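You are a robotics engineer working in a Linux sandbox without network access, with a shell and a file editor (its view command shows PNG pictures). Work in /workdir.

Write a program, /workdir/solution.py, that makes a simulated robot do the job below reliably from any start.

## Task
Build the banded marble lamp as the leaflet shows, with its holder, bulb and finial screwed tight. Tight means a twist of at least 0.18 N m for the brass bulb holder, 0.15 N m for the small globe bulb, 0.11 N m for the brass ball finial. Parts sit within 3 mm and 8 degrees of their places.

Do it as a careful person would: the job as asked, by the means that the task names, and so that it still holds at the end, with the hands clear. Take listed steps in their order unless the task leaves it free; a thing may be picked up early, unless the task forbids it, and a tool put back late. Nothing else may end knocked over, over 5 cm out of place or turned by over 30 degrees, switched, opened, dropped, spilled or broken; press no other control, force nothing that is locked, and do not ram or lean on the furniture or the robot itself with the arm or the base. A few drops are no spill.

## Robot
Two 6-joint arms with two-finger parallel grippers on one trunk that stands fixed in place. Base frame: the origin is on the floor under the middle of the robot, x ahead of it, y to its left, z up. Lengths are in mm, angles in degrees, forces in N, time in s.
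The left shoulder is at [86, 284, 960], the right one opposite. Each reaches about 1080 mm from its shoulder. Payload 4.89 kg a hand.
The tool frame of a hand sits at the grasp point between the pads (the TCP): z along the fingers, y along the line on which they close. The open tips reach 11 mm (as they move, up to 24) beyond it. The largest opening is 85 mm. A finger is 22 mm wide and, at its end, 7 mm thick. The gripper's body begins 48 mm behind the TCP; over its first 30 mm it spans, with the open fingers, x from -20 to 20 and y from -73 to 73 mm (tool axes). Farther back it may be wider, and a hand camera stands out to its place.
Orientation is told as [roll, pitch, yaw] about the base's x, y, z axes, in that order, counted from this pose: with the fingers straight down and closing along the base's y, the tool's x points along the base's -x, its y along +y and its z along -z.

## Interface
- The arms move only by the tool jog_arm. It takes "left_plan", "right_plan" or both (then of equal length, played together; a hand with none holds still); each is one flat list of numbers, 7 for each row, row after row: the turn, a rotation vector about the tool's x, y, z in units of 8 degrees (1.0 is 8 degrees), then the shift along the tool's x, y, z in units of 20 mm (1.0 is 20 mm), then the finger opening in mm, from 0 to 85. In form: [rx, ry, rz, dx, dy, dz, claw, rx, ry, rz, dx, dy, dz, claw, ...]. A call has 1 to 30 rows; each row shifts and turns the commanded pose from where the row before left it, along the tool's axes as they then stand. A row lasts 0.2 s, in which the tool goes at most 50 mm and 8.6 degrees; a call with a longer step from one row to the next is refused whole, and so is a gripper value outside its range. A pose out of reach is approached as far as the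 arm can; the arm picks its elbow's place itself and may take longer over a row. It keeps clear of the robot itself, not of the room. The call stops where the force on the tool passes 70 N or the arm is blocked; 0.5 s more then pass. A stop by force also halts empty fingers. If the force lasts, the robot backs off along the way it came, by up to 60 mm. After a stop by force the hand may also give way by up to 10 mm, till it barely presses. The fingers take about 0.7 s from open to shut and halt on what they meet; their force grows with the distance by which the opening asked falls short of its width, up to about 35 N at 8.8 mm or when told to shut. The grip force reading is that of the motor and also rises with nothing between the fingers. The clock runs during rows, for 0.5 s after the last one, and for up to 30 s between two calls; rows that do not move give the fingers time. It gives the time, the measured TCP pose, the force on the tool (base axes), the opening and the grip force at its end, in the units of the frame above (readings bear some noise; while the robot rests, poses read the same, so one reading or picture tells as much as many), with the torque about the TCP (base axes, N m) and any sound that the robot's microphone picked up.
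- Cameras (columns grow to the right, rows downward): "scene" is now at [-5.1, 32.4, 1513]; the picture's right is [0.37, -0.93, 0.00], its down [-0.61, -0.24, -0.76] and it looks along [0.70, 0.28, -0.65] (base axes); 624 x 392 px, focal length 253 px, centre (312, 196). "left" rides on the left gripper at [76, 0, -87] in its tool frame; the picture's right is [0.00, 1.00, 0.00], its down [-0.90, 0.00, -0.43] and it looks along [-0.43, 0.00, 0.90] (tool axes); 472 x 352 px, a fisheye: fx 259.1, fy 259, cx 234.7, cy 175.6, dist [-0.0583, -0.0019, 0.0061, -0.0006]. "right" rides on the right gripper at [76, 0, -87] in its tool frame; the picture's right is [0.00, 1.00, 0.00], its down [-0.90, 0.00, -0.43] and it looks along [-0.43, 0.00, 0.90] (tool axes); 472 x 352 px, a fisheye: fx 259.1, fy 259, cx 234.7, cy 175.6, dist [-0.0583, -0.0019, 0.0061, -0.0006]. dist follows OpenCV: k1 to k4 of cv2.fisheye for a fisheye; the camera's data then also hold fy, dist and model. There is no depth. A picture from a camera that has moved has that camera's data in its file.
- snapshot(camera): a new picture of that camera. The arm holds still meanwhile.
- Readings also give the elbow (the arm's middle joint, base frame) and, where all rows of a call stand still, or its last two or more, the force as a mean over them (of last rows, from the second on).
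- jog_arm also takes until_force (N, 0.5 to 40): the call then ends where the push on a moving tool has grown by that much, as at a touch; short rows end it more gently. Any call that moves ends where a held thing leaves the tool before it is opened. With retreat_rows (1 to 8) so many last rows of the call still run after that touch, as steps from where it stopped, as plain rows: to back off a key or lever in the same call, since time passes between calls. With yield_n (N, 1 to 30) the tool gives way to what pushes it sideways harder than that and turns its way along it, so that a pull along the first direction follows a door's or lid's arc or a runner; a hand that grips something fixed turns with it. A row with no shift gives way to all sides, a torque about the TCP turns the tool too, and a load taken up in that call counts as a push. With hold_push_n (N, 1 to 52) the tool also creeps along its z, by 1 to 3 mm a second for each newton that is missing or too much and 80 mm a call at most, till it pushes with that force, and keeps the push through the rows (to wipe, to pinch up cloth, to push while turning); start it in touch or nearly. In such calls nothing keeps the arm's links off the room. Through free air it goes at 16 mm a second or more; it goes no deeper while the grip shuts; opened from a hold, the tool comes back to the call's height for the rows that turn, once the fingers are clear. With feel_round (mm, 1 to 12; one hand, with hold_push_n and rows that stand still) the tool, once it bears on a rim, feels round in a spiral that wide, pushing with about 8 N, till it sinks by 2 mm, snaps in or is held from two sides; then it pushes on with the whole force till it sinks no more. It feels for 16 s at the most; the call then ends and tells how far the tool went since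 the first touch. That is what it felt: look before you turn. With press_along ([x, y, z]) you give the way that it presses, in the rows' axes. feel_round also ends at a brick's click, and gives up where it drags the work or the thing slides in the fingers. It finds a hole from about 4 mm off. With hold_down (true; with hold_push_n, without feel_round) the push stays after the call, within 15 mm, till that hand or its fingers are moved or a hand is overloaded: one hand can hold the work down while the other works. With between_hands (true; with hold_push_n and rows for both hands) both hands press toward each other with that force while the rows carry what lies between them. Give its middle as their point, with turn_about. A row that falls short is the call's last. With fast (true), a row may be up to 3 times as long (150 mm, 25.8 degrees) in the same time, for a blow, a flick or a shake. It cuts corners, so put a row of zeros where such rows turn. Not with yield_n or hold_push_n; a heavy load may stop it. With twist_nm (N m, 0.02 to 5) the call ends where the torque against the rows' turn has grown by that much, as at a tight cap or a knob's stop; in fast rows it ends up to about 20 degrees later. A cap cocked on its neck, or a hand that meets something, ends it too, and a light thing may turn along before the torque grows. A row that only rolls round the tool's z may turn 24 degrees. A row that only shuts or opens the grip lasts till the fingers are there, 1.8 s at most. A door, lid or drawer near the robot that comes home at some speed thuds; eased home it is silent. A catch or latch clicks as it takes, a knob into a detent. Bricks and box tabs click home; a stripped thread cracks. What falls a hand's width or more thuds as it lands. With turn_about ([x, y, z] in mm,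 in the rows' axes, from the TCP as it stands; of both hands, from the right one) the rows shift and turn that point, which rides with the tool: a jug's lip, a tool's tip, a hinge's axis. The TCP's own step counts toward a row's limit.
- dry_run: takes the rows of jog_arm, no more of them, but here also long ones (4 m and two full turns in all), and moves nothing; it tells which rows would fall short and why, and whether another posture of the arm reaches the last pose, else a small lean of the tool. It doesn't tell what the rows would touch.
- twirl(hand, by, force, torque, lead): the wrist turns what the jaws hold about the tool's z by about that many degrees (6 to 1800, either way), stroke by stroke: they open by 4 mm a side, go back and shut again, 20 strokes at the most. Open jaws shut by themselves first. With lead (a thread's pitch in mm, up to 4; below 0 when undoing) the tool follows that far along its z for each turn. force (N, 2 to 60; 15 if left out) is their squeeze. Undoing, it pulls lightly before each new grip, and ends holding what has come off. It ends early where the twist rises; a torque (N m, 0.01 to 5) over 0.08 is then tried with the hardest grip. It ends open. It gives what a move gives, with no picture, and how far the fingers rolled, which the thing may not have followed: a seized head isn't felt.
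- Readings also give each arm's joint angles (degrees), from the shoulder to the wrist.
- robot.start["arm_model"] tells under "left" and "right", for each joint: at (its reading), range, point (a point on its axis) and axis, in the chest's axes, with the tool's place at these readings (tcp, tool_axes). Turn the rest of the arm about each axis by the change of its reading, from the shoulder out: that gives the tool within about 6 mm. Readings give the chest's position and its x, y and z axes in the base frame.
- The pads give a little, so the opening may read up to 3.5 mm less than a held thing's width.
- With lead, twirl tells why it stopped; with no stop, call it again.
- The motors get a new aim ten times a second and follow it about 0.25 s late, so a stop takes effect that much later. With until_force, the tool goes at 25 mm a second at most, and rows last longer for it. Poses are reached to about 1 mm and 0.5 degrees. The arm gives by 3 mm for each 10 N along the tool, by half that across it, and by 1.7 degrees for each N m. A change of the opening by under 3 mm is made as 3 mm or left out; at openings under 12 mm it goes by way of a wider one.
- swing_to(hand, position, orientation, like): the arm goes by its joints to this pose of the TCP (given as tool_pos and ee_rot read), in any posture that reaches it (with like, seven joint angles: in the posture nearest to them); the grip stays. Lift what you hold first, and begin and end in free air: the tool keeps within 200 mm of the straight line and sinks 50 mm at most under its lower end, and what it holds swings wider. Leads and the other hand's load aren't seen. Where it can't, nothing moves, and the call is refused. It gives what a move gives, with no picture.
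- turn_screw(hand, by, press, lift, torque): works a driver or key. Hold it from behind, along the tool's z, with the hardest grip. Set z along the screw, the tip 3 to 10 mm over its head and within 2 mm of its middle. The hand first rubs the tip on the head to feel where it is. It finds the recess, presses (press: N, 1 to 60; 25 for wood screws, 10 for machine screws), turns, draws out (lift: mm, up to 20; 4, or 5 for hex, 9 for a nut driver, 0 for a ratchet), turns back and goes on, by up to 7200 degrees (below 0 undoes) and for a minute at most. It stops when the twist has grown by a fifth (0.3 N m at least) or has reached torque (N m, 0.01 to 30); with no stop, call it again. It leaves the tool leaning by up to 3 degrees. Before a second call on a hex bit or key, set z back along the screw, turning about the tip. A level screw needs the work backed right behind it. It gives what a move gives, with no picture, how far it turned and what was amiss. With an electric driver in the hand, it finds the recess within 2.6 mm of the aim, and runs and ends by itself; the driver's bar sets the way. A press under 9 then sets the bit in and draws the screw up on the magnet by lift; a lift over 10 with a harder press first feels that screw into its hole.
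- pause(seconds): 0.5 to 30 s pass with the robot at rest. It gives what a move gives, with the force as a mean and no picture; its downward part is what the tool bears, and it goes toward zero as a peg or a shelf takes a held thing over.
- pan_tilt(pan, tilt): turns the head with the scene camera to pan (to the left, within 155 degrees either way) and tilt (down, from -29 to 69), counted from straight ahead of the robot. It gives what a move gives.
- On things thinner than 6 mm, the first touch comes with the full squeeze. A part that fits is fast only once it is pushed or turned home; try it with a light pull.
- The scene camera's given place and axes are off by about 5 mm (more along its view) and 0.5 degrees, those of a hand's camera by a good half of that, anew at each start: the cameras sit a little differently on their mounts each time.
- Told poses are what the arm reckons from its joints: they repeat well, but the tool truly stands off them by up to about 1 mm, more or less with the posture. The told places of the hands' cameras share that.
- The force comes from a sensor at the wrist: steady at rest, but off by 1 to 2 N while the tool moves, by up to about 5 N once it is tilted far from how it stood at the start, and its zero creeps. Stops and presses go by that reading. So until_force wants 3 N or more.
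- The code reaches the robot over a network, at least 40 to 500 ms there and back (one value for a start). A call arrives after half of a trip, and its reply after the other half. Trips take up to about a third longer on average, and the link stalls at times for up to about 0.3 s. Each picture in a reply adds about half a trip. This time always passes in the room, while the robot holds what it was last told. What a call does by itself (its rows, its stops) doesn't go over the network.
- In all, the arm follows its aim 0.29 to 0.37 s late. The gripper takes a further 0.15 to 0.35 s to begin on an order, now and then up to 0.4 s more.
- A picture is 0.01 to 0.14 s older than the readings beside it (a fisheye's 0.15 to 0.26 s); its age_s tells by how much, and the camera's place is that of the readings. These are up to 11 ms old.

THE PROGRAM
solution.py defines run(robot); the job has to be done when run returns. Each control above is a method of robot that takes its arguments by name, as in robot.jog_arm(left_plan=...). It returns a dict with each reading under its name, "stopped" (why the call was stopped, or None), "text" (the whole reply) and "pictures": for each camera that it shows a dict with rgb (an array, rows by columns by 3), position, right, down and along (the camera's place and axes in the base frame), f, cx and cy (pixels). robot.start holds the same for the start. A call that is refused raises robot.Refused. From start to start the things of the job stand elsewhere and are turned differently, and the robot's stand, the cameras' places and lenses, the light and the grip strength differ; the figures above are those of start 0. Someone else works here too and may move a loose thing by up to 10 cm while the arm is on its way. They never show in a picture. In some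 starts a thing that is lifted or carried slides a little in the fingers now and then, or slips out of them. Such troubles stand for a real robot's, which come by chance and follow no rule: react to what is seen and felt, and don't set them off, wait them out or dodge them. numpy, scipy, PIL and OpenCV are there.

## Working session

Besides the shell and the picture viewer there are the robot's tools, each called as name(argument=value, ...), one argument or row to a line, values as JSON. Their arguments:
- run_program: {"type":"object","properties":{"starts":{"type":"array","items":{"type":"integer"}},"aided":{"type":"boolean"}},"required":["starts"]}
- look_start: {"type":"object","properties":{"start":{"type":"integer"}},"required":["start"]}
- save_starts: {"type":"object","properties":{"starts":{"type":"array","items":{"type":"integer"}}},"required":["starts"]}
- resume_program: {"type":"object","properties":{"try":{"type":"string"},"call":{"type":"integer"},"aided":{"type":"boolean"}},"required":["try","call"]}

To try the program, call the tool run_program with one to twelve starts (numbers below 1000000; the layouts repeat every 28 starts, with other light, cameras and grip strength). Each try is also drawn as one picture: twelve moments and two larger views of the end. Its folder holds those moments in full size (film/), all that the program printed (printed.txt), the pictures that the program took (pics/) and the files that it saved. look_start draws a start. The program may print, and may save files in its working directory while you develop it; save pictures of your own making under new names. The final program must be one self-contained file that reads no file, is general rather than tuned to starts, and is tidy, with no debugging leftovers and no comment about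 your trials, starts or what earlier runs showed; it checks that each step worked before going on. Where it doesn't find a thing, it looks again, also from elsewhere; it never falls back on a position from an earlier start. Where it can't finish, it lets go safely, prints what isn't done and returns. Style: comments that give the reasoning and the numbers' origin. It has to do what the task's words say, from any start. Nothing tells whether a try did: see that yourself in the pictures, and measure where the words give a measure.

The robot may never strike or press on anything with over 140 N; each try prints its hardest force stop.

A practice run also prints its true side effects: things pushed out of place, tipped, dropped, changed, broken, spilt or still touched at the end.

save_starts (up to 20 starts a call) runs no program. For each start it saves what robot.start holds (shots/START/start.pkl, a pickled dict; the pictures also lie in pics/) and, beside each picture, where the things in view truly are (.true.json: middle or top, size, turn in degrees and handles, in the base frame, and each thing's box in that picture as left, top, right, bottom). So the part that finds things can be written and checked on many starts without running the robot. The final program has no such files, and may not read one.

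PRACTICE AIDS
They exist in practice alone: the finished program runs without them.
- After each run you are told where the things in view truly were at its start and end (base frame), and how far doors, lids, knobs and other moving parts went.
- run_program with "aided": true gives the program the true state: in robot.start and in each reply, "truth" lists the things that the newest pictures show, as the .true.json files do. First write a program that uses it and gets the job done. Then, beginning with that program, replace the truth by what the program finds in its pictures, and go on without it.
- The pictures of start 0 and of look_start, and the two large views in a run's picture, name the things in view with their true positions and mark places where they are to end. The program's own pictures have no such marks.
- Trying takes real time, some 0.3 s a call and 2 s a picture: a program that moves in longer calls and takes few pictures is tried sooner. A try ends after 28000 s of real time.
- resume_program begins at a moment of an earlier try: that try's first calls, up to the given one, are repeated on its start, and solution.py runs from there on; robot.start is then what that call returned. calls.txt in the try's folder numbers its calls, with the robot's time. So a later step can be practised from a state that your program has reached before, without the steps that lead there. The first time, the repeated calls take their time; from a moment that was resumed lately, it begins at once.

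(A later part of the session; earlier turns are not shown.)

```bash
cd /workdir; cat src/30_cam* src/40_find*
```

```text
# ======================================================================================
# The gripper's shape, for sight lines and for clearance. It is a parallel linkage, so
# the fingertips advance as it shuts.
# ======================================================================================

PAD_HALF, PAD_LENGTH = 11.0, 37.5
CAMERA = pose((76.3, 0, -86.6), turn(Y, -25.48) @ turn(UP, 90))  # as told, in the tool frame


def fingertip(opening):
    """How far the tips reach beyond the TCP (measured by touching the bench)."""
    return float(np.interp(opening, [0, 12, 30, 43, 56, 70, 85], [24.4, 24.5, 23.8, 22.6, 20.1, 16.5, 11.3]))


def slab(half_x, outline):
    """Corners of a (y, z) outline drawn out along the tool's x."""
    return np.array([(x, y, z) for x in (-half_x, half_x) for y, z in outline], float)


def bar(a, b, radius):
    """Outline of a link between two pivots."""
    return [np.add(end, radius * d[:2]) for end in (a, b) for d in circle(6)]


def finger_parts(opening):
    """Corners of each finger's pad, its back, its knuckle and its two links."""
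    w, tip = opening / 2, fingertip(opening)
    root = tip - PAD_LENGTH
    inner, outer = (w + 7.7, tip - 44.5), (w + 25.7, tip - 51)
    crank = np.interp(opening, [0, 43, 85], [55, 61, 62]), np.interp(opening, [0, 43, 85], [-63, -74, -87])
    parts = [slab(PAD_HALF, [(w, tip), (w + 7, tip), (w + 7, root), (w, root)]),
             slab(7.5, [(w + 7, tip - 6), (w + 11.5, tip - 8), (w + 14, root - 4), (w + 7, root - 4)]),
             slab(7.5, bar(inner, outer, 7.5)),
             slab(19.5, bar(inner, (13.2, -77), 6.5)),
             slab(13.5, bar(outer, crank, 7.5))]
    return parts + [corners * [1, -1, 1] for corners in parts]


PALM = slab(20.0, [(-20, -48), (20, -48), (42, -78), (42, -102), (-42, -102), (-42, -78)])


@functools.cache
def gripper(opening):
    return [Solid(corners) for corners in finger_parts(opening) + [PALM]]


# ======================================================================================
# Pictures from the hand cameras
# ======================================================================================

EDGE_SLOPE = 7.0  # grey levels per pixel that make half an edge; grain gives about 2


class Mount:
    """How a camera truly sits against its told pose, and its true focal length against the told one."""

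    def __init__(self):
        self.error = np.zeros(7)  # shift, turn vector (camera axes) and zoom in per cent
        self.T = np.eye(4)

    def correct(self, step):
        self.error = self.error + step
        self.T = pose(self.error[:3], turn(self.error[3:6], 1))


class View:
    """One picture, with the tool's pose and opening when it was taken."""

    def __init__(self, picture, side, tool, opening, mount):
        self.side, self.tool, self.opening = side, tool, opening
        self.mount = mount  # shared by all views of this camera, and refined in place
        self.focal = np.array([picture['f'], picture['fy']])
        self.centre = np.array([picture['cx'], picture['cy']])
        self.dist = np.asarray(picture['dist'])
        self.rgb = picture['rgb']
        self.size = np.array(self.rgb.shape[1::-1])
        # Brightness and two colour differences. Colour counts more, because it marks the
        # parts' outlines on the green bench while shadows and highlights change brightness.
        mix = np.array([[0.3, 0.4, 0.3], [2.0, -2.0, 0.0], [0.0, 0.9, -0.9]], np.float32)
        self.image = cv2.GaussianBlur(self.rgb.astype(np.float32) @ mix.T, (0, 0), 0.7)
        self.hand = gripper(round(opening))

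    @property
    def T(self):
        return self.tool @ CAMERA @ self.mount.T

    def project(self, points, T=None):
        """Pixels of base-frame points, by OpenCV's fisheye model."""
        T = self.T if T is None else T
        p = (points - T[:3, 3]) @ T[:3, :3]
        off = np.sqrt(p[..., 0] ** 2 + p[..., 1] ** 2) + 1e-9
        theta = np.minimum(np.arctan2(off, p[..., 2]), 1.5)
        k, t2 = self.dist, theta * theta
        scale = theta * (1 + t2 * (k[0] + t2 * (k[1] + t2 * (k[2] + t2 * k[3])))) / off
        return p[..., :2] * scale[..., None] * self.focal * (1 + self.mount.error[6] / 100) + self.centre

    def within(self, pixels, border=3):
        """Inside the frame and inside the lens's image circle (265 px)."""
        radius = np.sqrt(((pixels - self.centre) ** 2).sum(-1))
        return (pixels > border).all(-1) & (pixels < self.size - 1 - border).all(-1) & (radius < 262 - border)

    def sample(self, image, pixels):
        flat = pixels.reshape(len(pixels), -1, 2).astype(np.float32)
        values = cv2.remap(image, flat, None, cv2.INTER_LINEAR, borderMode=cv2.BORDER_REPLICATE)
        return values.reshape(pixels.shape[:-1] + image.shape[2:])

    def open(self):
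        """Mask of the pixels that show the room, not the gripper or the lens's dark corners."""
        hand = np.zeros(self.rgb.shape[:2], np.uint8)
        for solid in self.hand:
            cv2.fillConvexPoly(hand, cv2.convexHull(self.project(place(self.tool, solid.corners)).astype(np.int32)), 1)
        pixels = np.stack(np.meshgrid(*map(np.arange, self.size)), -1)
        return ((cv2.dilate(hand, np.ones((13, 13))) == 0) & self.within(pixels)).astype(np.uint8)

    def green(self):
        """1 where a pixel shows the bench, lit or shaded, and 0 elsewhere."""
        rgb = cv2.GaussianBlur(self.rgb.astype(np.float32), (0, 0), 0.8)
        tint = (rgb[..., 1] - rgb[..., 0]) / (rgb[..., 1] + rgb[..., 0] + 20)
        # Each picture has its own colour cast, so the bench in it sets the scale.
        bench = np.median(np.r_[tint[(tint > 0.05) & (rgb[..., 1] > 60)], 0.09])
        return np.clip((tint / np.float32(bench) - 0.35) / 0.3, 0, 1)

    def behind_hand(self, points, grow):
        hidden = np.zeros(len(points), bool)
        near = np.flatnonzero(self.sample(self.open, self.project(points)) == 0) if len(points) else ()
        if len(near):
            to_tool = inverse(self.tool)
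            points, eye = place(to_tool, points[near]), place(to_tool, self.T[:3, 3])
            hidden[near] = np.any([solid.hides(points, eye, grow) for solid in self.hand], axis=0)
        return hidden

    def behind(self, points, things):
        eye, hidden = self.T[:3, 3], np.zeros(len(points), bool)
        rays = unit(points - eye)
        for thing in things:
            to_it = thing.middle - eye
            near = np.flatnonzero(rays @ to_it > np.sqrt(max(to_it @ to_it - thing.shape.radius ** 2, 0)))
            if len(near):
                local = inverse(thing.T)
                for solid in thing.shape.solids:
                    hidden[near] |= solid.hides(place(local, points[near]), place(local, eye), 1.0)
        return hidden

    def contour(self, thing, others=()):
        """The thing's visible contour: base-frame points and their tangents."""
        eye = place(inverse(thing.T), self.T[:3, 3])
        points, tangents = thing.shape.contours(eye)
        keep = self.within(self.project(place(thing.T, points)))
        points, tangents = points[keep], tangents[keep]
        keep = np.ones(len(points), bool)
        if len(thing.shape.solids) > 1:
            for solid in thing.shape.solids:
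                keep &= ~solid.hides(points, eye, -0.4)
        points, tangents = place(thing.T, points[keep]), tangents[keep] @ thing.T[:3, :3].T
        keep = ~self.behind_hand(points, 0.8) & ~self.behind(points, [t for t in others if t is not thing])
        return points[keep], tangents[keep]

    def edges(self, points, tangents, reach, half=EDGE_SLOPE):
        """Look across the contour for the nearest strong edge, up to reach pixels away.

        Returns the pixels found, the contour's outward normals there and each edge's strength (0 to 1).
        """
        pixels = self.project(points)
        along = unit(self.project(points + 0.5 * tangents) - pixels)
        normals = along[:, ::-1] * [1, -1]
        steps = np.arange(-np.ceil(reach) - 1.5, np.ceil(reach) + 1.6, 0.5)
        grid = (pixels[:, None, None] + steps[:, None, None] * normals[:, None, None]
                + np.array([-1.2, 0, 1.2])[:, None] * along[:, None, None])
        profile = self.sample(self.image, grid).mean(2)
        slope = np.sqrt(((profile[:, 2:] - profile[:, :-2]) ** 2).sum(-1))
        left, middle, right, steps = slope[:, :-2], slope[:, 1:-1], slope[:, 2:], steps[2:-2]
        strength = middle ** 2 / (middle ** 2 + half ** 2)
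        merit = strength * ((middle >= left) & (middle >= right)) * np.exp(-(steps / reach) ** 2)
        if reach > 2:
            # No part is green: an edge with bench just outside it outranks highlights, shadows and the far side.
            green = self.sample(self.green, grid[:, :, 1])
            inside, outside = np.pad(green, ((0, 0), (1, 0)), 'edge')[:, :-5], np.pad(green, ((0, 0), (0, 1)), 'edge')[:, 5:]
            merit *= (1 - 0.7 * inside) * (1 + 1.5 * outside * (1 - inside))
        best = np.arange(len(points)), merit.argmax(1)
        bend = np.minimum(left[best] - 2 * middle[best] + right[best], -1e-6)
        offset = steps[best[1]] + 0.25 * np.clip((left[best] - right[best]) / bend, -1, 1)
        return pixels + offset[:, None] * normals, normals, strength[best] * (merit[best] > 0)


# ======================================================================================
# Fitting shapes to pictures
# ======================================================================================

# How far a pose may be off, as spreads of its shift and its turn about the base axes.
RESTING = (20, 20, 0.02, 0.02, 0.02, 20)  # on a known level: only x, y and yaw are open
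FREE = (20, 20, 10, 15, 15, 20)


def edge_equations(view, points, targets, normals):
    """Distances (px) from projected points to their edges, and their gradients in the base frame."""
    T = view.T
    pixels = view.project(points[:, None] + np.vstack([np.zeros(3), 0.1 * np.eye(3)]), T)
    slopes = ((pixels[:, 1:] - pixels[:, :1]) * normals[:, None]).sum(-1) / 0.1
    return ((targets - pixels[:, 0]) * normals).sum(-1), slopes


def twist_rows(points, slopes, about):
    return np.hstack([slopes, np.radians(cross(points - about, slopes))])


def fit(group, views, others=(), spread=RESTING, reaches=(5, 3, 2, 1.2), frame=None):
    """Move things as one body till their contours lie on the pictures' edges (robust Gauss-Newton).

    The spread holds along the axes and about the origin of frame; by default these are the
    base axes and the first thing's middle.
    """
    frame = pose(group[0].middle) if frame is None else frame
    axes = np.kron(np.eye(2), frame[:3, :3])
    prior, moved = axes @ np.diag(1 / np.square(spread, dtype=float)) @ axes.T, np.zeros(6)
    for reach in reaches:
        found = []
        for view, thing in itertools.product(views, group):
            points, tangents = view.contour(thing, others)
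            if len(points):
                found.append((view, thing, place(inverse(thing.T), points), *view.edges(points, tangents, reach)))
        for _ in range(2):
            H, g, about = prior.copy(), -prior @ moved, frame[:3, 3] + moved[:3]
            for view, thing, local, targets, normals, strength in found:
                points = place(thing.T, local)
                miss, slopes = edge_equations(view, points, targets, normals)
                rows = twist_rows(points, slopes, about)
                weight = strength / (1 + (2 * miss / reach) ** 2) ** 2
                H += (rows.T * weight) @ rows
                g += rows.T @ (weight * miss)
            step = np.linalg.solve(H, g)
            moved += step
            for thing in group:
                thing.T = shifted(turned(thing.T, turn(step[3:], 1), about), step[:3])
    return support(group, views, others)


def support(group, views, others=()):
    """The share of the visible contour that lies on an edge, or None if too little of it is in view."""
    marks = [np.zeros(0)]
    for view, thing in itertools.product(views, group):
        points, tangents = view.contour(thing, others)
        if len(points):
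            # The shapes are good to 0.8 mm, which close up is more than the pixel that the edges are good to.
            slack = np.clip(0.8 * view.focal[0] / np.linalg.norm(points - view.T[:3, 3], axis=1), 1, 2)
            targets, _, strength = view.edges(points, tangents, min(2, 1.5 * slack.mean()))
            marks.append(strength * np.exp(-0.5 * ((targets - view.project(points)) ** 2).sum(-1) / slack ** 2))
    marks = np.concatenate(marks)
    return marks.mean() if len(marks) >= 12 else None


def pad_outline():
    """The front edges of the wide-open pads in the tool frame, where a true camera shows them."""
    near, far, inner, outer, tip = 10.0, -9.0, 42.1, 49.9, 9.5
    ends = [((near, inner + 1.5, tip), (near, outer - 0.5, tip)),
            ((near - 2, inner, tip), (far + 2, inner, tip)),
            ((far, inner, tip - 2), (far, inner, tip - 28)),
            ((near, outer, tip - 2), (near, outer, tip - 8))]
    samples = np.array([np.r_[p, unit(np.subtract(b, a))] for a, b in ends for p in line(a, b, 1.5)])
    samples = np.vstack([samples, samples * [1, -1, 1, 1, -1, 1]])
    return samples[:, :3], samples[:, 3:]


MOUNT_SPREAD = (3, 3, 3, 0.3, 0.3, 0.3, 0.4)


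def calibrate(things, views, reaches=(5, 3, 2, 1.5)):
    """Fit the things and both cameras' mounts together.

    The things fix the mounts at bench distance; the pads, whose place is known, fix them close up.
    """
    mounts = list({id(view.mount): view.mount for view in views}.values())
    first = 6 * len(things)
    spread = np.concatenate([RESTING if thing.level else FREE for thing in things] + [MOUNT_SPREAD] * len(mounts))
    pads = pad_outline()
    for reach in reaches:
        found = []
        for view in views:
            for i, thing in enumerate(things):
                if np.linalg.norm(view.T[:3, 3] - thing.middle) < 520:
                    points, tangents = view.contour(thing, things)
                    if len(points):
                        found.append((view, i, place(inverse(thing.T), points), reach, *view.edges(points, tangents, reach)))
            if view.opening > 84:
                points, tangents = place(view.tool, pads[0]), pads[1] @ view.tool[:3, :3].T
                found.append((view, None, points, 2.5 * reach, *view.edges(points, tangents, 2.5 * reach, 60)))
        for _ in range(2):
            H = np.diag(1 / spread ** 2)
            g = -H @ np.concatenate([np.zeros(first)] + [mount.error for mount in mounts])
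            for view, i, points, scale, targets, normals, strength in found:
                T = view.T
                points = points if i is None else place(things[i].T, points)
                miss, slopes = edge_equations(view, points, targets, normals)
                rows = np.column_stack([-twist_rows(place(inverse(T), points), slopes @ T[:3, :3], 0),
                                        ((targets - view.centre) * normals).sum(-1) / 100])
                index = first + 7 * mounts.index(view.mount) + np.arange(7)
                if i is not None:
                    rows, index = np.hstack([twist_rows(points, slopes, things[i].middle), rows]), np.r_[6 * i + np.arange(6), index]
                weight = strength / (1 + (2 * miss / scale) ** 2) ** 2
                H[np.ix_(index, index)] += (rows.T * weight) @ rows
                g[index] += rows.T @ (weight * miss)
            step = np.linalg.solve(H, g)
            for thing, change in zip(things, step[:first].reshape(-1, 6)):
                thing.T = shifted(turned(thing.T, turn(change[3:], 1), thing.middle), change[:3])
            for mount, change in zip(mounts, step[first:].reshape(-1, 7)):
                mount.correct(change)


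# ======================================================================================
# Finding things: all views are laid over each other on level planes above the bench.
# An edge adds up only on the plane at its true height.
# ======================================================================================

CELL, LEVEL = 2.5, 4.0  # grid pitch across and between the planes
GRID_LOW, GRID_SIZE = np.array([500.0, -520.0]), (288, 592)  # what the two arms can reach of the bench


def cell_of(points):
    return np.round((np.asarray(points)[..., :2] - GRID_LOW) / CELL).astype(int)


def disc(radius):
    return cv2.getStructuringElement(cv2.MORPH_ELLIPSE, (2 * int(radius / CELL) + 1,) * 2)


class Ground:
    def __init__(self, views):
        self.views, self.levels = views, {}
        seen, green = np.zeros((2,) + GRID_SIZE, np.float32)
        for view, (pixels, weight) in zip(views, self.laid(6.0)):
            seen += weight
            green += weight * view.sample(view.green, pixels)
        # A cell is bare if a third of its views show green: the others may be looking past a thing.
        self.bare = (green > 0.17 * seen + 0.05).astype(np.uint8)
        self.bench = np.zeros(GRID_SIZE, np.uint8)
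        count, labels, stats, _ = cv2.connectedComponentsWithStats(cv2.erode(self.bare, disc(5)))
        if count > 1:
            largest = (labels == 1 + stats[1:, cv2.CC_STAT_AREA].argmax()).astype(np.uint8)
            cv2.fillConvexPoly(self.bench, cv2.convexHull(cv2.findNonZero(largest)), 1)

    def laid(self, height):
        """For each view: the pixel of every cell on this plane, and how much that view counts there."""
        axes = [low + CELL * (4 * np.arange(n // 4) + 1.5) for low, n in zip(GRID_LOW, GRID_SIZE)]
        points = np.stack(np.meshgrid(*axes, [TABLE + height], indexing='ij'), -1)[:, :, 0]
        for view in self.views:
            nearness = np.minimum(400 / np.linalg.norm(points - view.T[:3, 3], axis=-1), 1) ** 3
            pixels, nearness = (cv2.resize(a.astype(np.float32), GRID_SIZE[::-1]) for a in (view.project(points), nearness))
            yield pixels, nearness * cv2.remap(view.open, pixels, None, cv2.INTER_NEAREST)

    def edges(self, level):
        """Mean edge on a plane: its size is the strength, its phase twice the normal's angle."""
        if level not in self.levels:
            total, seen = np.zeros(GRID_SIZE + (2,), np.float32), np.full(GRID_SIZE, 0.3, np.float32)
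            channels = np.ones((1, 3), np.float32)
            for view, (pixels, weight) in zip(self.views, self.laid(level * LEVEL)):
                image = view.sample(view.image, pixels)
                gx, gy = (cv2.Sobel(image, -1, *order, scale=1 / 8) for order in ((0, 1), (1, 0)))
                xx, yy, xy = (cv2.transform(a * b, channels) for a, b in ((gx, gx), (gy, gy), (gx, gy)))
                share = weight / (xx + yy + EDGE_SLOPE ** 2)
                total[..., 0] += share * (xx - yy)
                total[..., 1] += share * 2 * xy
                seen += weight
            self.levels[level] = (total / seen[..., None]).view(np.complex64).ravel()
        return self.levels[level]

    def covered(self, but=()):
        """Cells of the bench that are not bare, leaving out the footprints of some things."""
        cells = cv2.dilate(1 - self.bare, disc(8)) & self.bench
        for thing in but:
            cv2.fillConvexPoly(cells, cv2.convexHull(cell_of(place(thing.T, thing.shape.corners))[:, ::-1].astype(np.int32)), 0)
        return cells

    def match(self, shape, T, cells):
        """How well the shape's outline from above lies on edges, with its middle over each cell."""
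        points, tangents = shape.contours(place(inverse(T), 5000 * UP))
        points, tangents = place(T, points), tangents @ T[:3, :3].T
        # Steep lines belong to no plane, and the planes are only kept for low things and rims.
        keep = (abs(tangents[:, 2]) < 0.7) & ((points[:, 2] < TABLE + 62) | (abs(tangents[:, 2]) < 0.05))
        keep = np.flatnonzero(keep)[::max(1, keep.sum() // 40)]
        offsets = np.round(points[keep, :2] / CELL).astype(int) @ [GRID_SIZE[1], 1]
        phases = -np.exp(-2j * np.arctan2(tangents[keep, 1], tangents[keep, 0])).astype(np.complex64)
        # Each direction counts alike, so that a long board is also placed by its short ends.
        weights = 1 / (np.maximum(np.outer(phases, phases.conj()).real, 0) ** 2).sum(1)
        phases *= weights / weights.sum()
        levels = np.round((points[keep, 2] - TABLE) / LEVEL).astype(int)
        total = np.zeros(len(cells), np.complex64)
        for offset, phase, level in zip(offsets, phases, levels):
            total += self.edges(level).take(cells + offset, mode='clip') * phase
        score, inside = total.real.copy(), place(T, shape.core)
        inside = inside[inside[:, 2] < TABLE + 50][:8 if shape.radius < 60 else None]
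        if len(inside) and not shape.airy:
            offsets = np.round(inside[:, :2] / CELL).astype(int) @ [GRID_SIZE[1], 1]
            score -= 0.7 * self.bare.take(cells + offsets[:, None], mode='clip').mean(0)
        return score

    def guesses(self, kind, rests, mask, count):
        """The best distinct poses for a kind of thing, its middle somewhere on the mask."""
        shape, cells, found = SHAPES[kind], np.flatnonzero(mask), []
        for rest in rests if len(cells) else ():
            # Yaw steps move the outline's far ends by about two cells.
            reach = np.linalg.norm(place(rest.T, shape.corners)[:, :2], axis=1).max()
            for yaw in np.arange(0, rest.period, np.degrees(2.2 * CELL / reach)):
                T = turned(rest.T, turn(UP, yaw), np.zeros(3))
                score = self.match(shape, T, cells)
                for _ in range(min(count, 4)):
                    best = score.argmax()
                    at = np.divmod(cells[best], GRID_SIZE[1])
                    found.append((score[best], shifted(T, np.r_[GRID_LOW + CELL * np.array(at), 0]), rest))
                    score[(abs(cells // GRID_SIZE[1] - at[0]) < 7) & (abs(cells % GRID_SIZE[1] - at[1]) < 7)] = -1
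        kept = []
        for score, T, rest in sorted(found, key=lambda f: -f[0]):
            guess = Thing(kind, T, rest.level)
            if all(np.linalg.norm(guess.middle - other.middle) > 12 or np.trace(T[:3, :3].T @ other.T[:3, :3]) < 2.5
                   for other in kept):
                guess.score = score
                kept.append(guess)
                if len(kept) == count:
                    break
        return kept


class Rest:
    """A way of lying: which way in the thing is up, on what height, and after what yaw it repeats."""

    def __init__(self, kind, up, period, height=0.0, level=True):
        shape, R = SHAPES[kind], align(up, UP)
        lowest = (shape.corners @ R.T)[:, 2].min()
        self.T = pose(np.r_[-(R @ shape.middle)[:2], TABLE + height - lowest], R)
        self.period, self.level = period, level  # level: it lies flat on a known height


def tipped(degrees, toward=X):
    return turn(cross(UP, toward), degrees) @ UP


def leaning(kind, directions, angles=(12, 23, 34)):
    return [Rest(kind, tipped(a, toward), 360, level=False) for toward in directions for a in angles]


# How far a part's axis is from plumb when it lies on its side; tapers make this differ from 90 degrees.
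ON_ITS_SIDE = {'holder': 90, 'finial': 83, 'bulb': 78, 'short block': 104, 'tall block': 82}

# How things are expected to lie, and then how else they may lie, as after a fall.
USUAL_RESTS = {
    'leaflet': [Rest('leaflet', UP, 360)],
    'peg board': [Rest('peg board', UP, 180)],
    'stand': [Rest('stand', UP, 360)],
    'foot': [Rest('foot', UP, 90)],
    'shade': [Rest('shade', UP, 1)],
    'short block': [Rest('short block', UP, 90)],
    'tall block': [Rest('tall block', UP, 90)],
    'thin block': [Rest('thin block', UP, 90)],
    'band': [Rest('band', UP, 90, height) for height in (PEG_SEAT, 0)],
    'saddle': [Rest('saddle', UP, 180), Rest('saddle', UP, 180, 11, level=False)] + leaning('saddle', (X, Y)),
    'holder': [Rest('holder', X, 180, RIB)],
    'bulb': [Rest('bulb', tipped(a), 360, level=a == 78) for a in (78, 95, 114)],
    'finial': [Rest('finial', tipped(83), 360)],
}
ODD_RESTS = {
    'saddle': [Rest('saddle', UP, 180, BOARD, level=False)] + leaning('saddle', (X, Y)),
    'bulb': [Rest('bulb', tipped(a), 360, level=False) for a in (95, 114)],
}


def best_views(thing, views, count=5):
    """The views that show most of the thing, and show it largest."""
    core, worth = place(thing.T, thing.shape.core), {}
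    for view in views:
        share = (view.within(view.project(core)) & ~view.behind_hand(core, 2)).mean()
        if share > 0.25:
            worth[view] = share / np.linalg.norm(view.T[:3, 3] - thing.middle)
    return sorted(worth, key=worth.get, reverse=True)[:count]


def looks(thing, views, others=()):
    """Over the thing's visible area: the share of bench green, and how yellow it is."""
    green, yellow = [], []
    for view in views:
        points = place(thing.T, thing.shape.core)
        points = points[view.within(view.project(points))]
        points = points[~view.behind_hand(points, 2) & ~view.behind(points, [t for t in others if t is not thing])]
        if len(points):
            pixels = view.project(points)
            red, _, blue = view.sample(view.rgb, pixels).astype(float).T
            green += list(view.sample(view.green, pixels))
            yellow += list((red - blue) / (red + blue + 20))
    return (np.mean(green), np.mean(yellow)) if green else (0.0, 0.0)


MARBLE = ('short block', 'tall block', 'thin block', 'bulb')
LEAST_YELLOW = {'band': 0.12, 'holder': 0.15, 'finial': 0.15, 'saddle': 0.05}  # flat brass may glare white
LARGE = ('leaflet', 'peg board', 'stand', 'foot', 'shade')
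KIT = LARGE + ('harp', 'short block', 'tall block', 'thin block', 'thin block', 'band', 'band', 'band', 'saddle', 'holder', 'bulb', 'finial')
TRUSTED = 0.42  # right poses score 0.5 to 0.85; wrong ones that nothing else rules out stay under 0.4


def merit(thing, views, others):
    """Edge support, less what speaks against it: bench showing through, or the wrong colour."""
    share = support([thing], views, others)
    if share is None or thing.shape.airy:
        return share
    green, yellow = looks(thing, views, others)
    off_colour = yellow - 0.08 if thing.kind in MARBLE else LEAST_YELLOW.get(thing.kind, -1) - yellow
    return share - 1.5 * max(green - 0.04, 0) - 3 * max(off_colour, 0)


def settle(thing, views, others):
    """Fit a loose thing to the views and score it."""
    views = best_views(thing, views)
    if thing.kind == 'shade':
        turn_spokes(thing, views[:2], others)
    fit([thing], views, others, RESTING if thing.level else FREE)
    thing.score = merit(thing, views, others)
    return thing.score


def turn_spokes(shade, views, others):
    trials = [Thing('shade', shade.T @ pose(R=turn(UP, yaw))) for yaw in range(0, 120, 5)]
    others = [thing for thing in others if thing is not shade]
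    shade.T = max(trials, key=lambda trial: support([trial], views, others) or 0).T


def overlap(a, b):
    """How deep two things reach into each other."""
    if np.linalg.norm(a.middle - b.middle) > a.shape.radius + b.shape.radius:
        return -np.inf
    return max(-q.shape.distance(place(inverse(q.T) @ p.T, np.vstack([p.shape.skin, p.shape.core]))).min()
               for p, q in ((a, b), (b, a)))


def of_kind(things, kind):
    return [thing for thing in things if thing.kind == kind]


def missing(things):
    kinds = list(KIT)
    for thing in things:
        if thing.kind in kinds:
            kinds.remove(thing.kind)
    return kinds


def search(ground, things, kinds, rests):
    """Add to things those of the kinds that the views show, the surest first."""
    guesses = []
    for kind in dict.fromkeys(kinds):
        # Bands and the saddle may lie on something flat, and the saddle may cover a thin block.
        shared = {'band': ('peg board',), 'saddle': ('peg board', 'stand', 'thin block'), 'thin block': ('saddle',)}
        mask = ground.covered([thing for thing in things if thing.kind not in shared.get(kind, ())])
        if kind in ('leaflet', 'shade'):  # their middles may show bench, or lie beyond it
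            mask = cv2.dilate(mask, disc(70))
            mask[::2] = mask[:, ::2] = 0
        guesses += ground.guesses(kind, rests.get(kind, ()), mask, 3 if kind in LARGE else 2 + 2 * kinds.count(kind))
    guesses = [guess for guess in guesses if settle(guess, ground.views, things) is not None]
    for guess in sorted(guesses, key=lambda g: -g.score - 0.05 * g.level):
        if guess.kind in missing(things) and all(overlap(guess, thing) < 3.5 for thing in things):
            # Scored again, since what was accepted meanwhile may hide a part of it.
            if (settle(guess, ground.views, things) or 0) > TRUSTED:
                things.append(guess)


def take_stock(ground, things):
    """Look for whatever of the kit is not among things."""
    for kind in LARGE:
        if kind in missing(things):
            search(ground, things, [kind], USUAL_RESTS)
    for stand in of_kind(things, 'stand') if 'harp' in missing(things) else ():
        harp = Thing('harp', stand.T @ pose((SOCKET_X, 0, STAND_SEAT)), level=False)
        if (settle(harp, ground.views, things) or 0) > TRUSTED:
            things.append(harp)
    # Each round leaves less bench unexplained, and so fewer false leads for the next.
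    for _ in range(3):
        search(ground, things, [kind for kind in missing(things) if kind not in LARGE], USUAL_RESTS)
```

```bash
cd /workdir; cat src/50_reach* src/60_arm*
```

```text
# ======================================================================================
# Reach and clearance. The link lengths are those of robot.start["arm_model"]; the right
# arm is the left one mirrored.
# ======================================================================================

SIDES = ('left', 'right')
SHOULDER_AT = np.array([60.0, 420.0, 960.0])
UPPER_ARM, FOREARM, WRIST_ASIDE, WRIST_AHEAD, HAND = 425.0, 392.0, 134.0, 100.0, 242.0
# Inside the told ranges by a few degrees, and away from a stretched elbow or a straight wrist.
JOINTS_LOW = np.array([-120, -85, 16, -60, 22, -171])
JOINTS_HIGH = np.array([120, 105, 155, 265, 158, 171])
MIRROR = {'left': np.eye(4), 'right': np.diag([1.0, -1, 1, 1])}


def shoulder(side):
    return place(MIRROR[side], SHOULDER_AT)


def joints(side, T):
    """Joint angles for a tool pose, elbow up, or None if the arm cannot take it."""
    T = MIRROR[side] @ T @ MIRROR[side]
    x, z = T[:3, 0], T[:3, 2]
    wrist = T[:3, 3] - HAND * z - SHOULDER_AT
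    out = np.hypot(wrist[0], wrist[1])
    if out < 2 * WRIST_ASIDE:
        return None
    swing = bearing(wrist) + np.degrees(np.arcsin(WRIST_ASIDE / out))
    ahead = heading(swing)
    lean = np.arctan2(-z @ ahead, -z[2])
    link = np.cos(lean) * ahead - np.sin(lean) * UP
    wrist = wrist - WRIST_AHEAD * link
    a, b = wrist @ ahead, wrist[2]
    cosine = (a * a + b * b - UPPER_ARM ** 2 - FOREARM ** 2) / (2 * UPPER_ARM * FOREARM)
    if abs(cosine) > 1:
        return None
    bend = np.arccos(cosine)
    lift = np.arctan2(a, b) - np.arctan2(FOREARM * np.sin(bend), UPPER_ARM + FOREARM * cosine)
    sway = np.arccos(np.clip(-z @ heading(swing + 90), -1, 1))
    q = np.r_[-swing, np.degrees([lift, bend, lift + bend - lean, sway, np.arctan2(x @ cross(z, link), -x @ link)])]
    return q if (q >= JOINTS_LOW).all() and (q <= JOINTS_HIGH).all() else None


def posture(side, q):
    """The tool's pose at these joint angles, and the arm's axis from the elbow to the gripper."""
    ahead, aside = heading(-q[0]), heading(90 - q[0])
    lift, bend, back, sway, roll = np.radians(q[1:])
    lean = lift + bend - back
    link = np.cos(lean) * ahead - np.sin(lean) * UP
    z = -np.sin(sway) * (np.sin(lean) * ahead + np.cos(lean) * UP) - np.cos(sway) * aside
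    x = np.sin(roll) * cross(z, link) - np.cos(roll) * link
    elbow = SHOULDER_AT + UPPER_ARM * (np.sin(lift) * ahead + np.cos(lift) * UP)
    forearm_end = elbow + FOREARM * (np.sin(lift + bend) * ahead + np.cos(lift + bend) * UP)
    first = forearm_end - WRIST_ASIDE * aside
    second = first + WRIST_AHEAD * link
    T = pose(second + HAND * z, np.column_stack([x, cross(z, x), z]))
    # Each wrist housing juts out beyond its joint.
    bones = np.array([(elbow, forearm_end), (forearm_end + 10 * aside, first), (first - 15 * link, second),
                      (second - 20 * z, second + 105 * z)])
    spine = bones[:, :1] + np.linspace(0, 1, 9)[:, None] * (bones[:, 1:] - bones[:, :1])
    return MIRROR[side] @ T @ MIRROR[side], place(MIRROR[side], spine.reshape(-1, 3))


def strain(q):
    """A cost for reaching far across, and for nearing a stretch, a straight wrist or the end of the roll."""
    return max(0, q[0] - 30) / 6 + max(0, 40 - q[2]) / 12 + max(0, abs(q[4] - 90) - 45) / 15 + max(0, abs(q[5]) - 155) / 15


def hand_down(yaw=0.0, pitch=0.0, roll=0.0):
    """The tool's axes for an orientation as the robot tells it."""
    return turn(UP, yaw) @ turn(Y, pitch) @ turn(X, roll) @ np.diag([-1, 1, -1])


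def spine_of(side, q):
    """Points along the arm and the hand."""
    T, spine = posture(side, q)
    return np.vstack([spine, place(T, [(0, 0, -80), (0, 0, -20), (60, 0, -100)])])


# One arm works at a time. The other waits short of the bench, about where the arms start.
OTHER = {'left': 'right', 'right': 'left'}
PARK = {side: pose(place(MIRROR[side], (500, 500, 1100)), hand_down()) for side in SIDES}
PARKED = {side: spine_of(side, joints(side, PARK[side])) for side in SIDES}


def box(low, high):
    return np.array(list(itertools.product(*zip(low, high))), float)


ARM_RADIUS = 52.0  # the wrist housings' 42 mm and a margin


class Hand:
    """The whole hand at one opening. Parts farther from the fingertips get more margin."""

    def __init__(self, opening):
        body = np.vstack([39 * circle(12) + z * UP for z in (-92, -150)])
        bulk = [body, box((-60, -22, -125), (-30, 22, -82)), box((66, -14, -118), (99, 14, -82)),
                box((30, -12, -130), (90, 12, -110))]
        solids = gripper(opening) + [Solid(corners) for corners in bulk]
        margins = [0, 0, 1, 2, 2] * 2 + [2] + [3] * len(bulk)
        most = max(len(solid.planes) for solid in solids)
        self.planes = np.array([np.resize(solid.planes, (most, 4)) - [0, 0, 0, margin] for solid, margin in zip(solids, margins)])
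        self.corners = np.vstack([solid.corners for solid in solids])
        self.margins = np.concatenate([[margin] * len(solid.corners) for solid, margin in zip(solids, margins)])

    def distance(self, points):
        points = points[(abs(points - [15, 0, -60]) < [115, 110, 120]).all(1)]
        if not len(points):
            return 30.0
        return (self.planes[..., :3] @ points.T + self.planes[..., 3:]).max(1).min()


hand_at = functools.cache(Hand)


def bench_gap(T, opening):
    hand = hand_at(round(opening))
    return (place(T, hand.corners)[:, 2] - hand.margins).min() - TABLE


def hand_gap(T, opening, things):
    """The room between the hand and the nearest thing, counted up to 30 mm."""
    hand = hand_at(round(opening))
    corners, centre, gap = place(T, hand.corners), place(T, (15, 0, -60)), 30.0
    for thing in things:
        if np.linalg.norm(thing.middle - centre) < thing.shape.radius + 140:
            near = np.linalg.norm(corners - thing.middle, axis=1) < thing.shape.radius + 15
            if near.any():
                gap = min(gap, (thing.shape.distance(place(inverse(thing.T), corners[near])) - hand.margins[near]).min())
            gap = min(gap, hand.distance(place(inverse(T) @ thing.T, thing.shape.skin)))
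    return gap


def arm_gap(spine, things):
    over_bench = spine[spine[:, 0] > GRID_LOW[0]]
    gap = over_bench[:, 2].min(initial=np.inf) - TABLE
    for thing in things:
        near = spine[np.linalg.norm(spine - thing.middle, axis=1) < thing.shape.radius + ARM_RADIUS + 15]
        if len(near):
            near = place(inverse(thing.T), near)
            # Wide faces have no skin points, and planes alone misjudge corners: ask both.
            gap = min(gap, cdist(near, thing.shape.skin).min(), 1.4 * thing.shape.distance(near).min())
    return gap - ARM_RADIUS


def load_gap(load, things):
    """The room between a carried thing and the others."""
    return min([30.0] + [-overlap(load, thing) for thing in things])


def free(side, T, opening, things, margin):
    """Whether the arm reaches the pose and everything of it stays that far from the things."""
    q = joints(side, T)
    if q is None or bench_gap(T, opening) < 0.5 or hand_gap(T, opening, things) < margin:
        return False
    spine = posture(side, q)[1]
    return arm_gap(spine, things) >= 0 and cdist(spine, PARKED[OTHER[side]]).min() > 165


def between(a, b, step=np.inf, degrees=np.inf):
    """Poses on the straight way from a to b, b included, no farther apart than given."""
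    by, spin = b[:3, 3] - a[:3, 3], turn_vector(b[:3, :3] @ a[:3, :3].T)
    n = int(max(1, np.ceil(np.linalg.norm(by) / step), np.ceil(np.linalg.norm(spin) / degrees)))
    return [pose(a[:3, 3] + by * k / n, turn(spin, k / n) @ a[:3, :3]) for k in range(1, n + 1)]


def raised(side, T, height):
    """The pose lifted to a height, drawn toward the shoulder as far as the reach demands."""
    inward = unit((shoulder(side) - T[:3, 3]) * [1, 1, 0])
    for pull in range(0, 260, 20):
        higher = shifted(T, max(0, height - T[2, 3]) * UP + pull * inward)
        if joints(side, higher) is not None:
            return higher
    return None


def sweep(side, a, b):
    """Poses from a to b with the joints turning evenly, so that the roll never passes its stop."""
    qa, qb = joints(side, a), joints(side, b)
    n = int(max(1, np.ceil(abs(qb - qa).max() / 8), np.ceil(np.linalg.norm(b[:3, 3] - a[:3, 3]) / 32)))
    poses = []
    for t in np.arange(1, n + 1) / n:
        T = posture(side, qa + t * (qb - qa))[0]
        straight = pose(a[:3, 3] + t * (b[:3, 3] - a[:3, 3]), T[:3, :3])
        poses.append(straight if joints(side, straight) is not None else T)
    return poses


def route(side, start, goal, opening, things, other_spine, load=None):
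    """A way through free air: up, across at the lowest height that clears everything, and down.

    load is the carried thing's kind and its pose in the tool frame.
    """
    def room(T):
        q = joints(side, T)
        if q is None:
            return -np.inf
        spine = posture(side, q)[1]
        gap = min(bench_gap(T, opening), hand_gap(T, opening, things), arm_gap(spine, things) + 10,
                  cdist(spine, other_spine).min() - 130)
        if load is not None:
            carried = Thing(load[0], T @ load[1])
            gap = min(gap, load_gap(carried, things), place(carried.T, carried.shape.corners)[:, 2].min() - TABLE)
        return gap

    ends = [(T[:3, 3], room(T)) for T in (start, goal)]

    def passes(poses):
        # 15 mm cover the arm's sway and the survey's errors; near its ends a way need be no better than they are.
        return all(room(T) >= min([15.0] + [gap - 2 + 0.1 * np.linalg.norm(T[:3, 3] - p) for p, gap in ends
                                            if np.isfinite(gap)]) for T in poses[1::2] + poses[::2])

    lowest = min(start[2, 3], goal[2, 3])
    for height in np.r_[lowest, np.arange(max(start[2, 3], goal[2, 3]), 1290, 35)]:
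        up, over = raised(side, start, height), raised(side, goal, height)
        if up is not None and over is not None:
            # Each leg ends with a pose twice, so that the arm, which lags, does not cut the corner.
            poses = between(start, up, 20) + [up] + sweep(side, up, over) + [over] + between(over, goal, 20)
            if passes(poses):
                return poses
    return None


# ======================================================================================
# Moving the arms
# ======================================================================================

class Trouble(Exception):
    """Something did not go as planned; the robot takes stock and tries the step anew."""


class Link:
    """The robot's controls and its latest readings."""

    def __init__(self, robot):
        self.robot, self.reading = robot, robot.start

    def call(self, control, **arguments):
        try:
            self.reading = getattr(self.robot, control)(**arguments)
        except self.robot.Refused as refusal:
            raise Trouble(f'{control} was refused: {refusal}') from None
        return self.reading['stopped']


ROW_SHIFT, ROW_TURN = 48.0, 8.3  # just under a row's limits
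TOUCH = 5.0  # N: clear of the force sensor's 1 to 2 N of error while moving


class Arm:
    def __init__(self, link, side):
        self.link, self.side, self.mount = link, side, Mount()
        self.opening = min(85.0, self.width)  # as asked
        self.held, self.in_hand = None, None  # the carried thing, and its pose in the tool frame

    @property
    def tool(self):
        reading = self.link.reading
        return pose(reading[self.side + '_tool_pos'], hand_down(*reading[self.side + '_ee_rot'][::-1]))

    @property
    def width(self):
        return self.link.reading[self.side + '_grip_width']

    @property
    def force(self):
        return np.array(self.link.reading[self.side + '_contact_force'])

    @property
    def spine(self):
        return spine_of(self.side, np.delete(self.link.reading[self.side + '_joint angles'], 2))

    def play(self, rows, **options):
        """Run rows of [turn in degrees, shift in mm]; returns why they were stopped, if they were."""
        for first in range(0, len(rows), 30):
            plan = [float(v) for row in rows[first:first + 30] for v in (*row[:3] / 8, *row[3:] / 20, self.opening)]
            stopped = self.link.call('jog_arm', **{self.side + '_plan': plan}, **options)
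            if self.held is not None:
                self.held.T = self.tool @ self.in_hand
            if stopped:
                return stopped
        return None

    def rows(self, poses, step, degrees):
        """Rows through the poses, from where the tool is measured to be."""
        rows, at = [], self.tool
        for goal in poses:
            for T in between(at, goal, step, degrees):
                change, at = inverse(at) @ T, T
                rows.append(np.r_[turn_vector(change[:3, :3]), change[:3, 3]])
        return rows

    def follow(self, poses, step=ROW_SHIFT, rest=1):
        """Move through free air; rest is the number of still rows at the end, for the arm to settle."""
        stopped = self.play(self.rows(poses, step, ROW_TURN) + [np.zeros(6)] * rest)
        if stopped:
            raise Trouble(f'the {self.side} arm was stopped: {stopped}')

    def feel(self, T, force=TOUCH, step=5.0):
        """Move straight and slowly till something is touched; returns how far short of T it ended."""
        way = unit(T[:3, 3] - self.tool[:3, 3])
        stopped = self.play(self.rows([T], step, 2.0), until_force=force)
        if stopped and 'as much as was asked' not in stopped:
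            raise Trouble(f'the {self.side} arm was stopped: {stopped}')
        return (T[:3, 3] - self.tool[:3, 3]) @ way

    def feel_round(self, push=8.0):
        """Search in a spiral with the held part, pressing straight down, till it sinks."""
        self.play([np.zeros(6)] * 3, hold_push_n=push, feel_round=3, press_along=list(-self.tool[2, :3]))

    def fingers(self, opening):
        self.opening = opening
        self.play([np.zeros(6)] * 3)

    def look(self):
        picture = self.link.robot.snapshot(camera=self.side)['pictures'][self.side]
        return View(picture, self.side, self.tool, self.width, self.mount)
```

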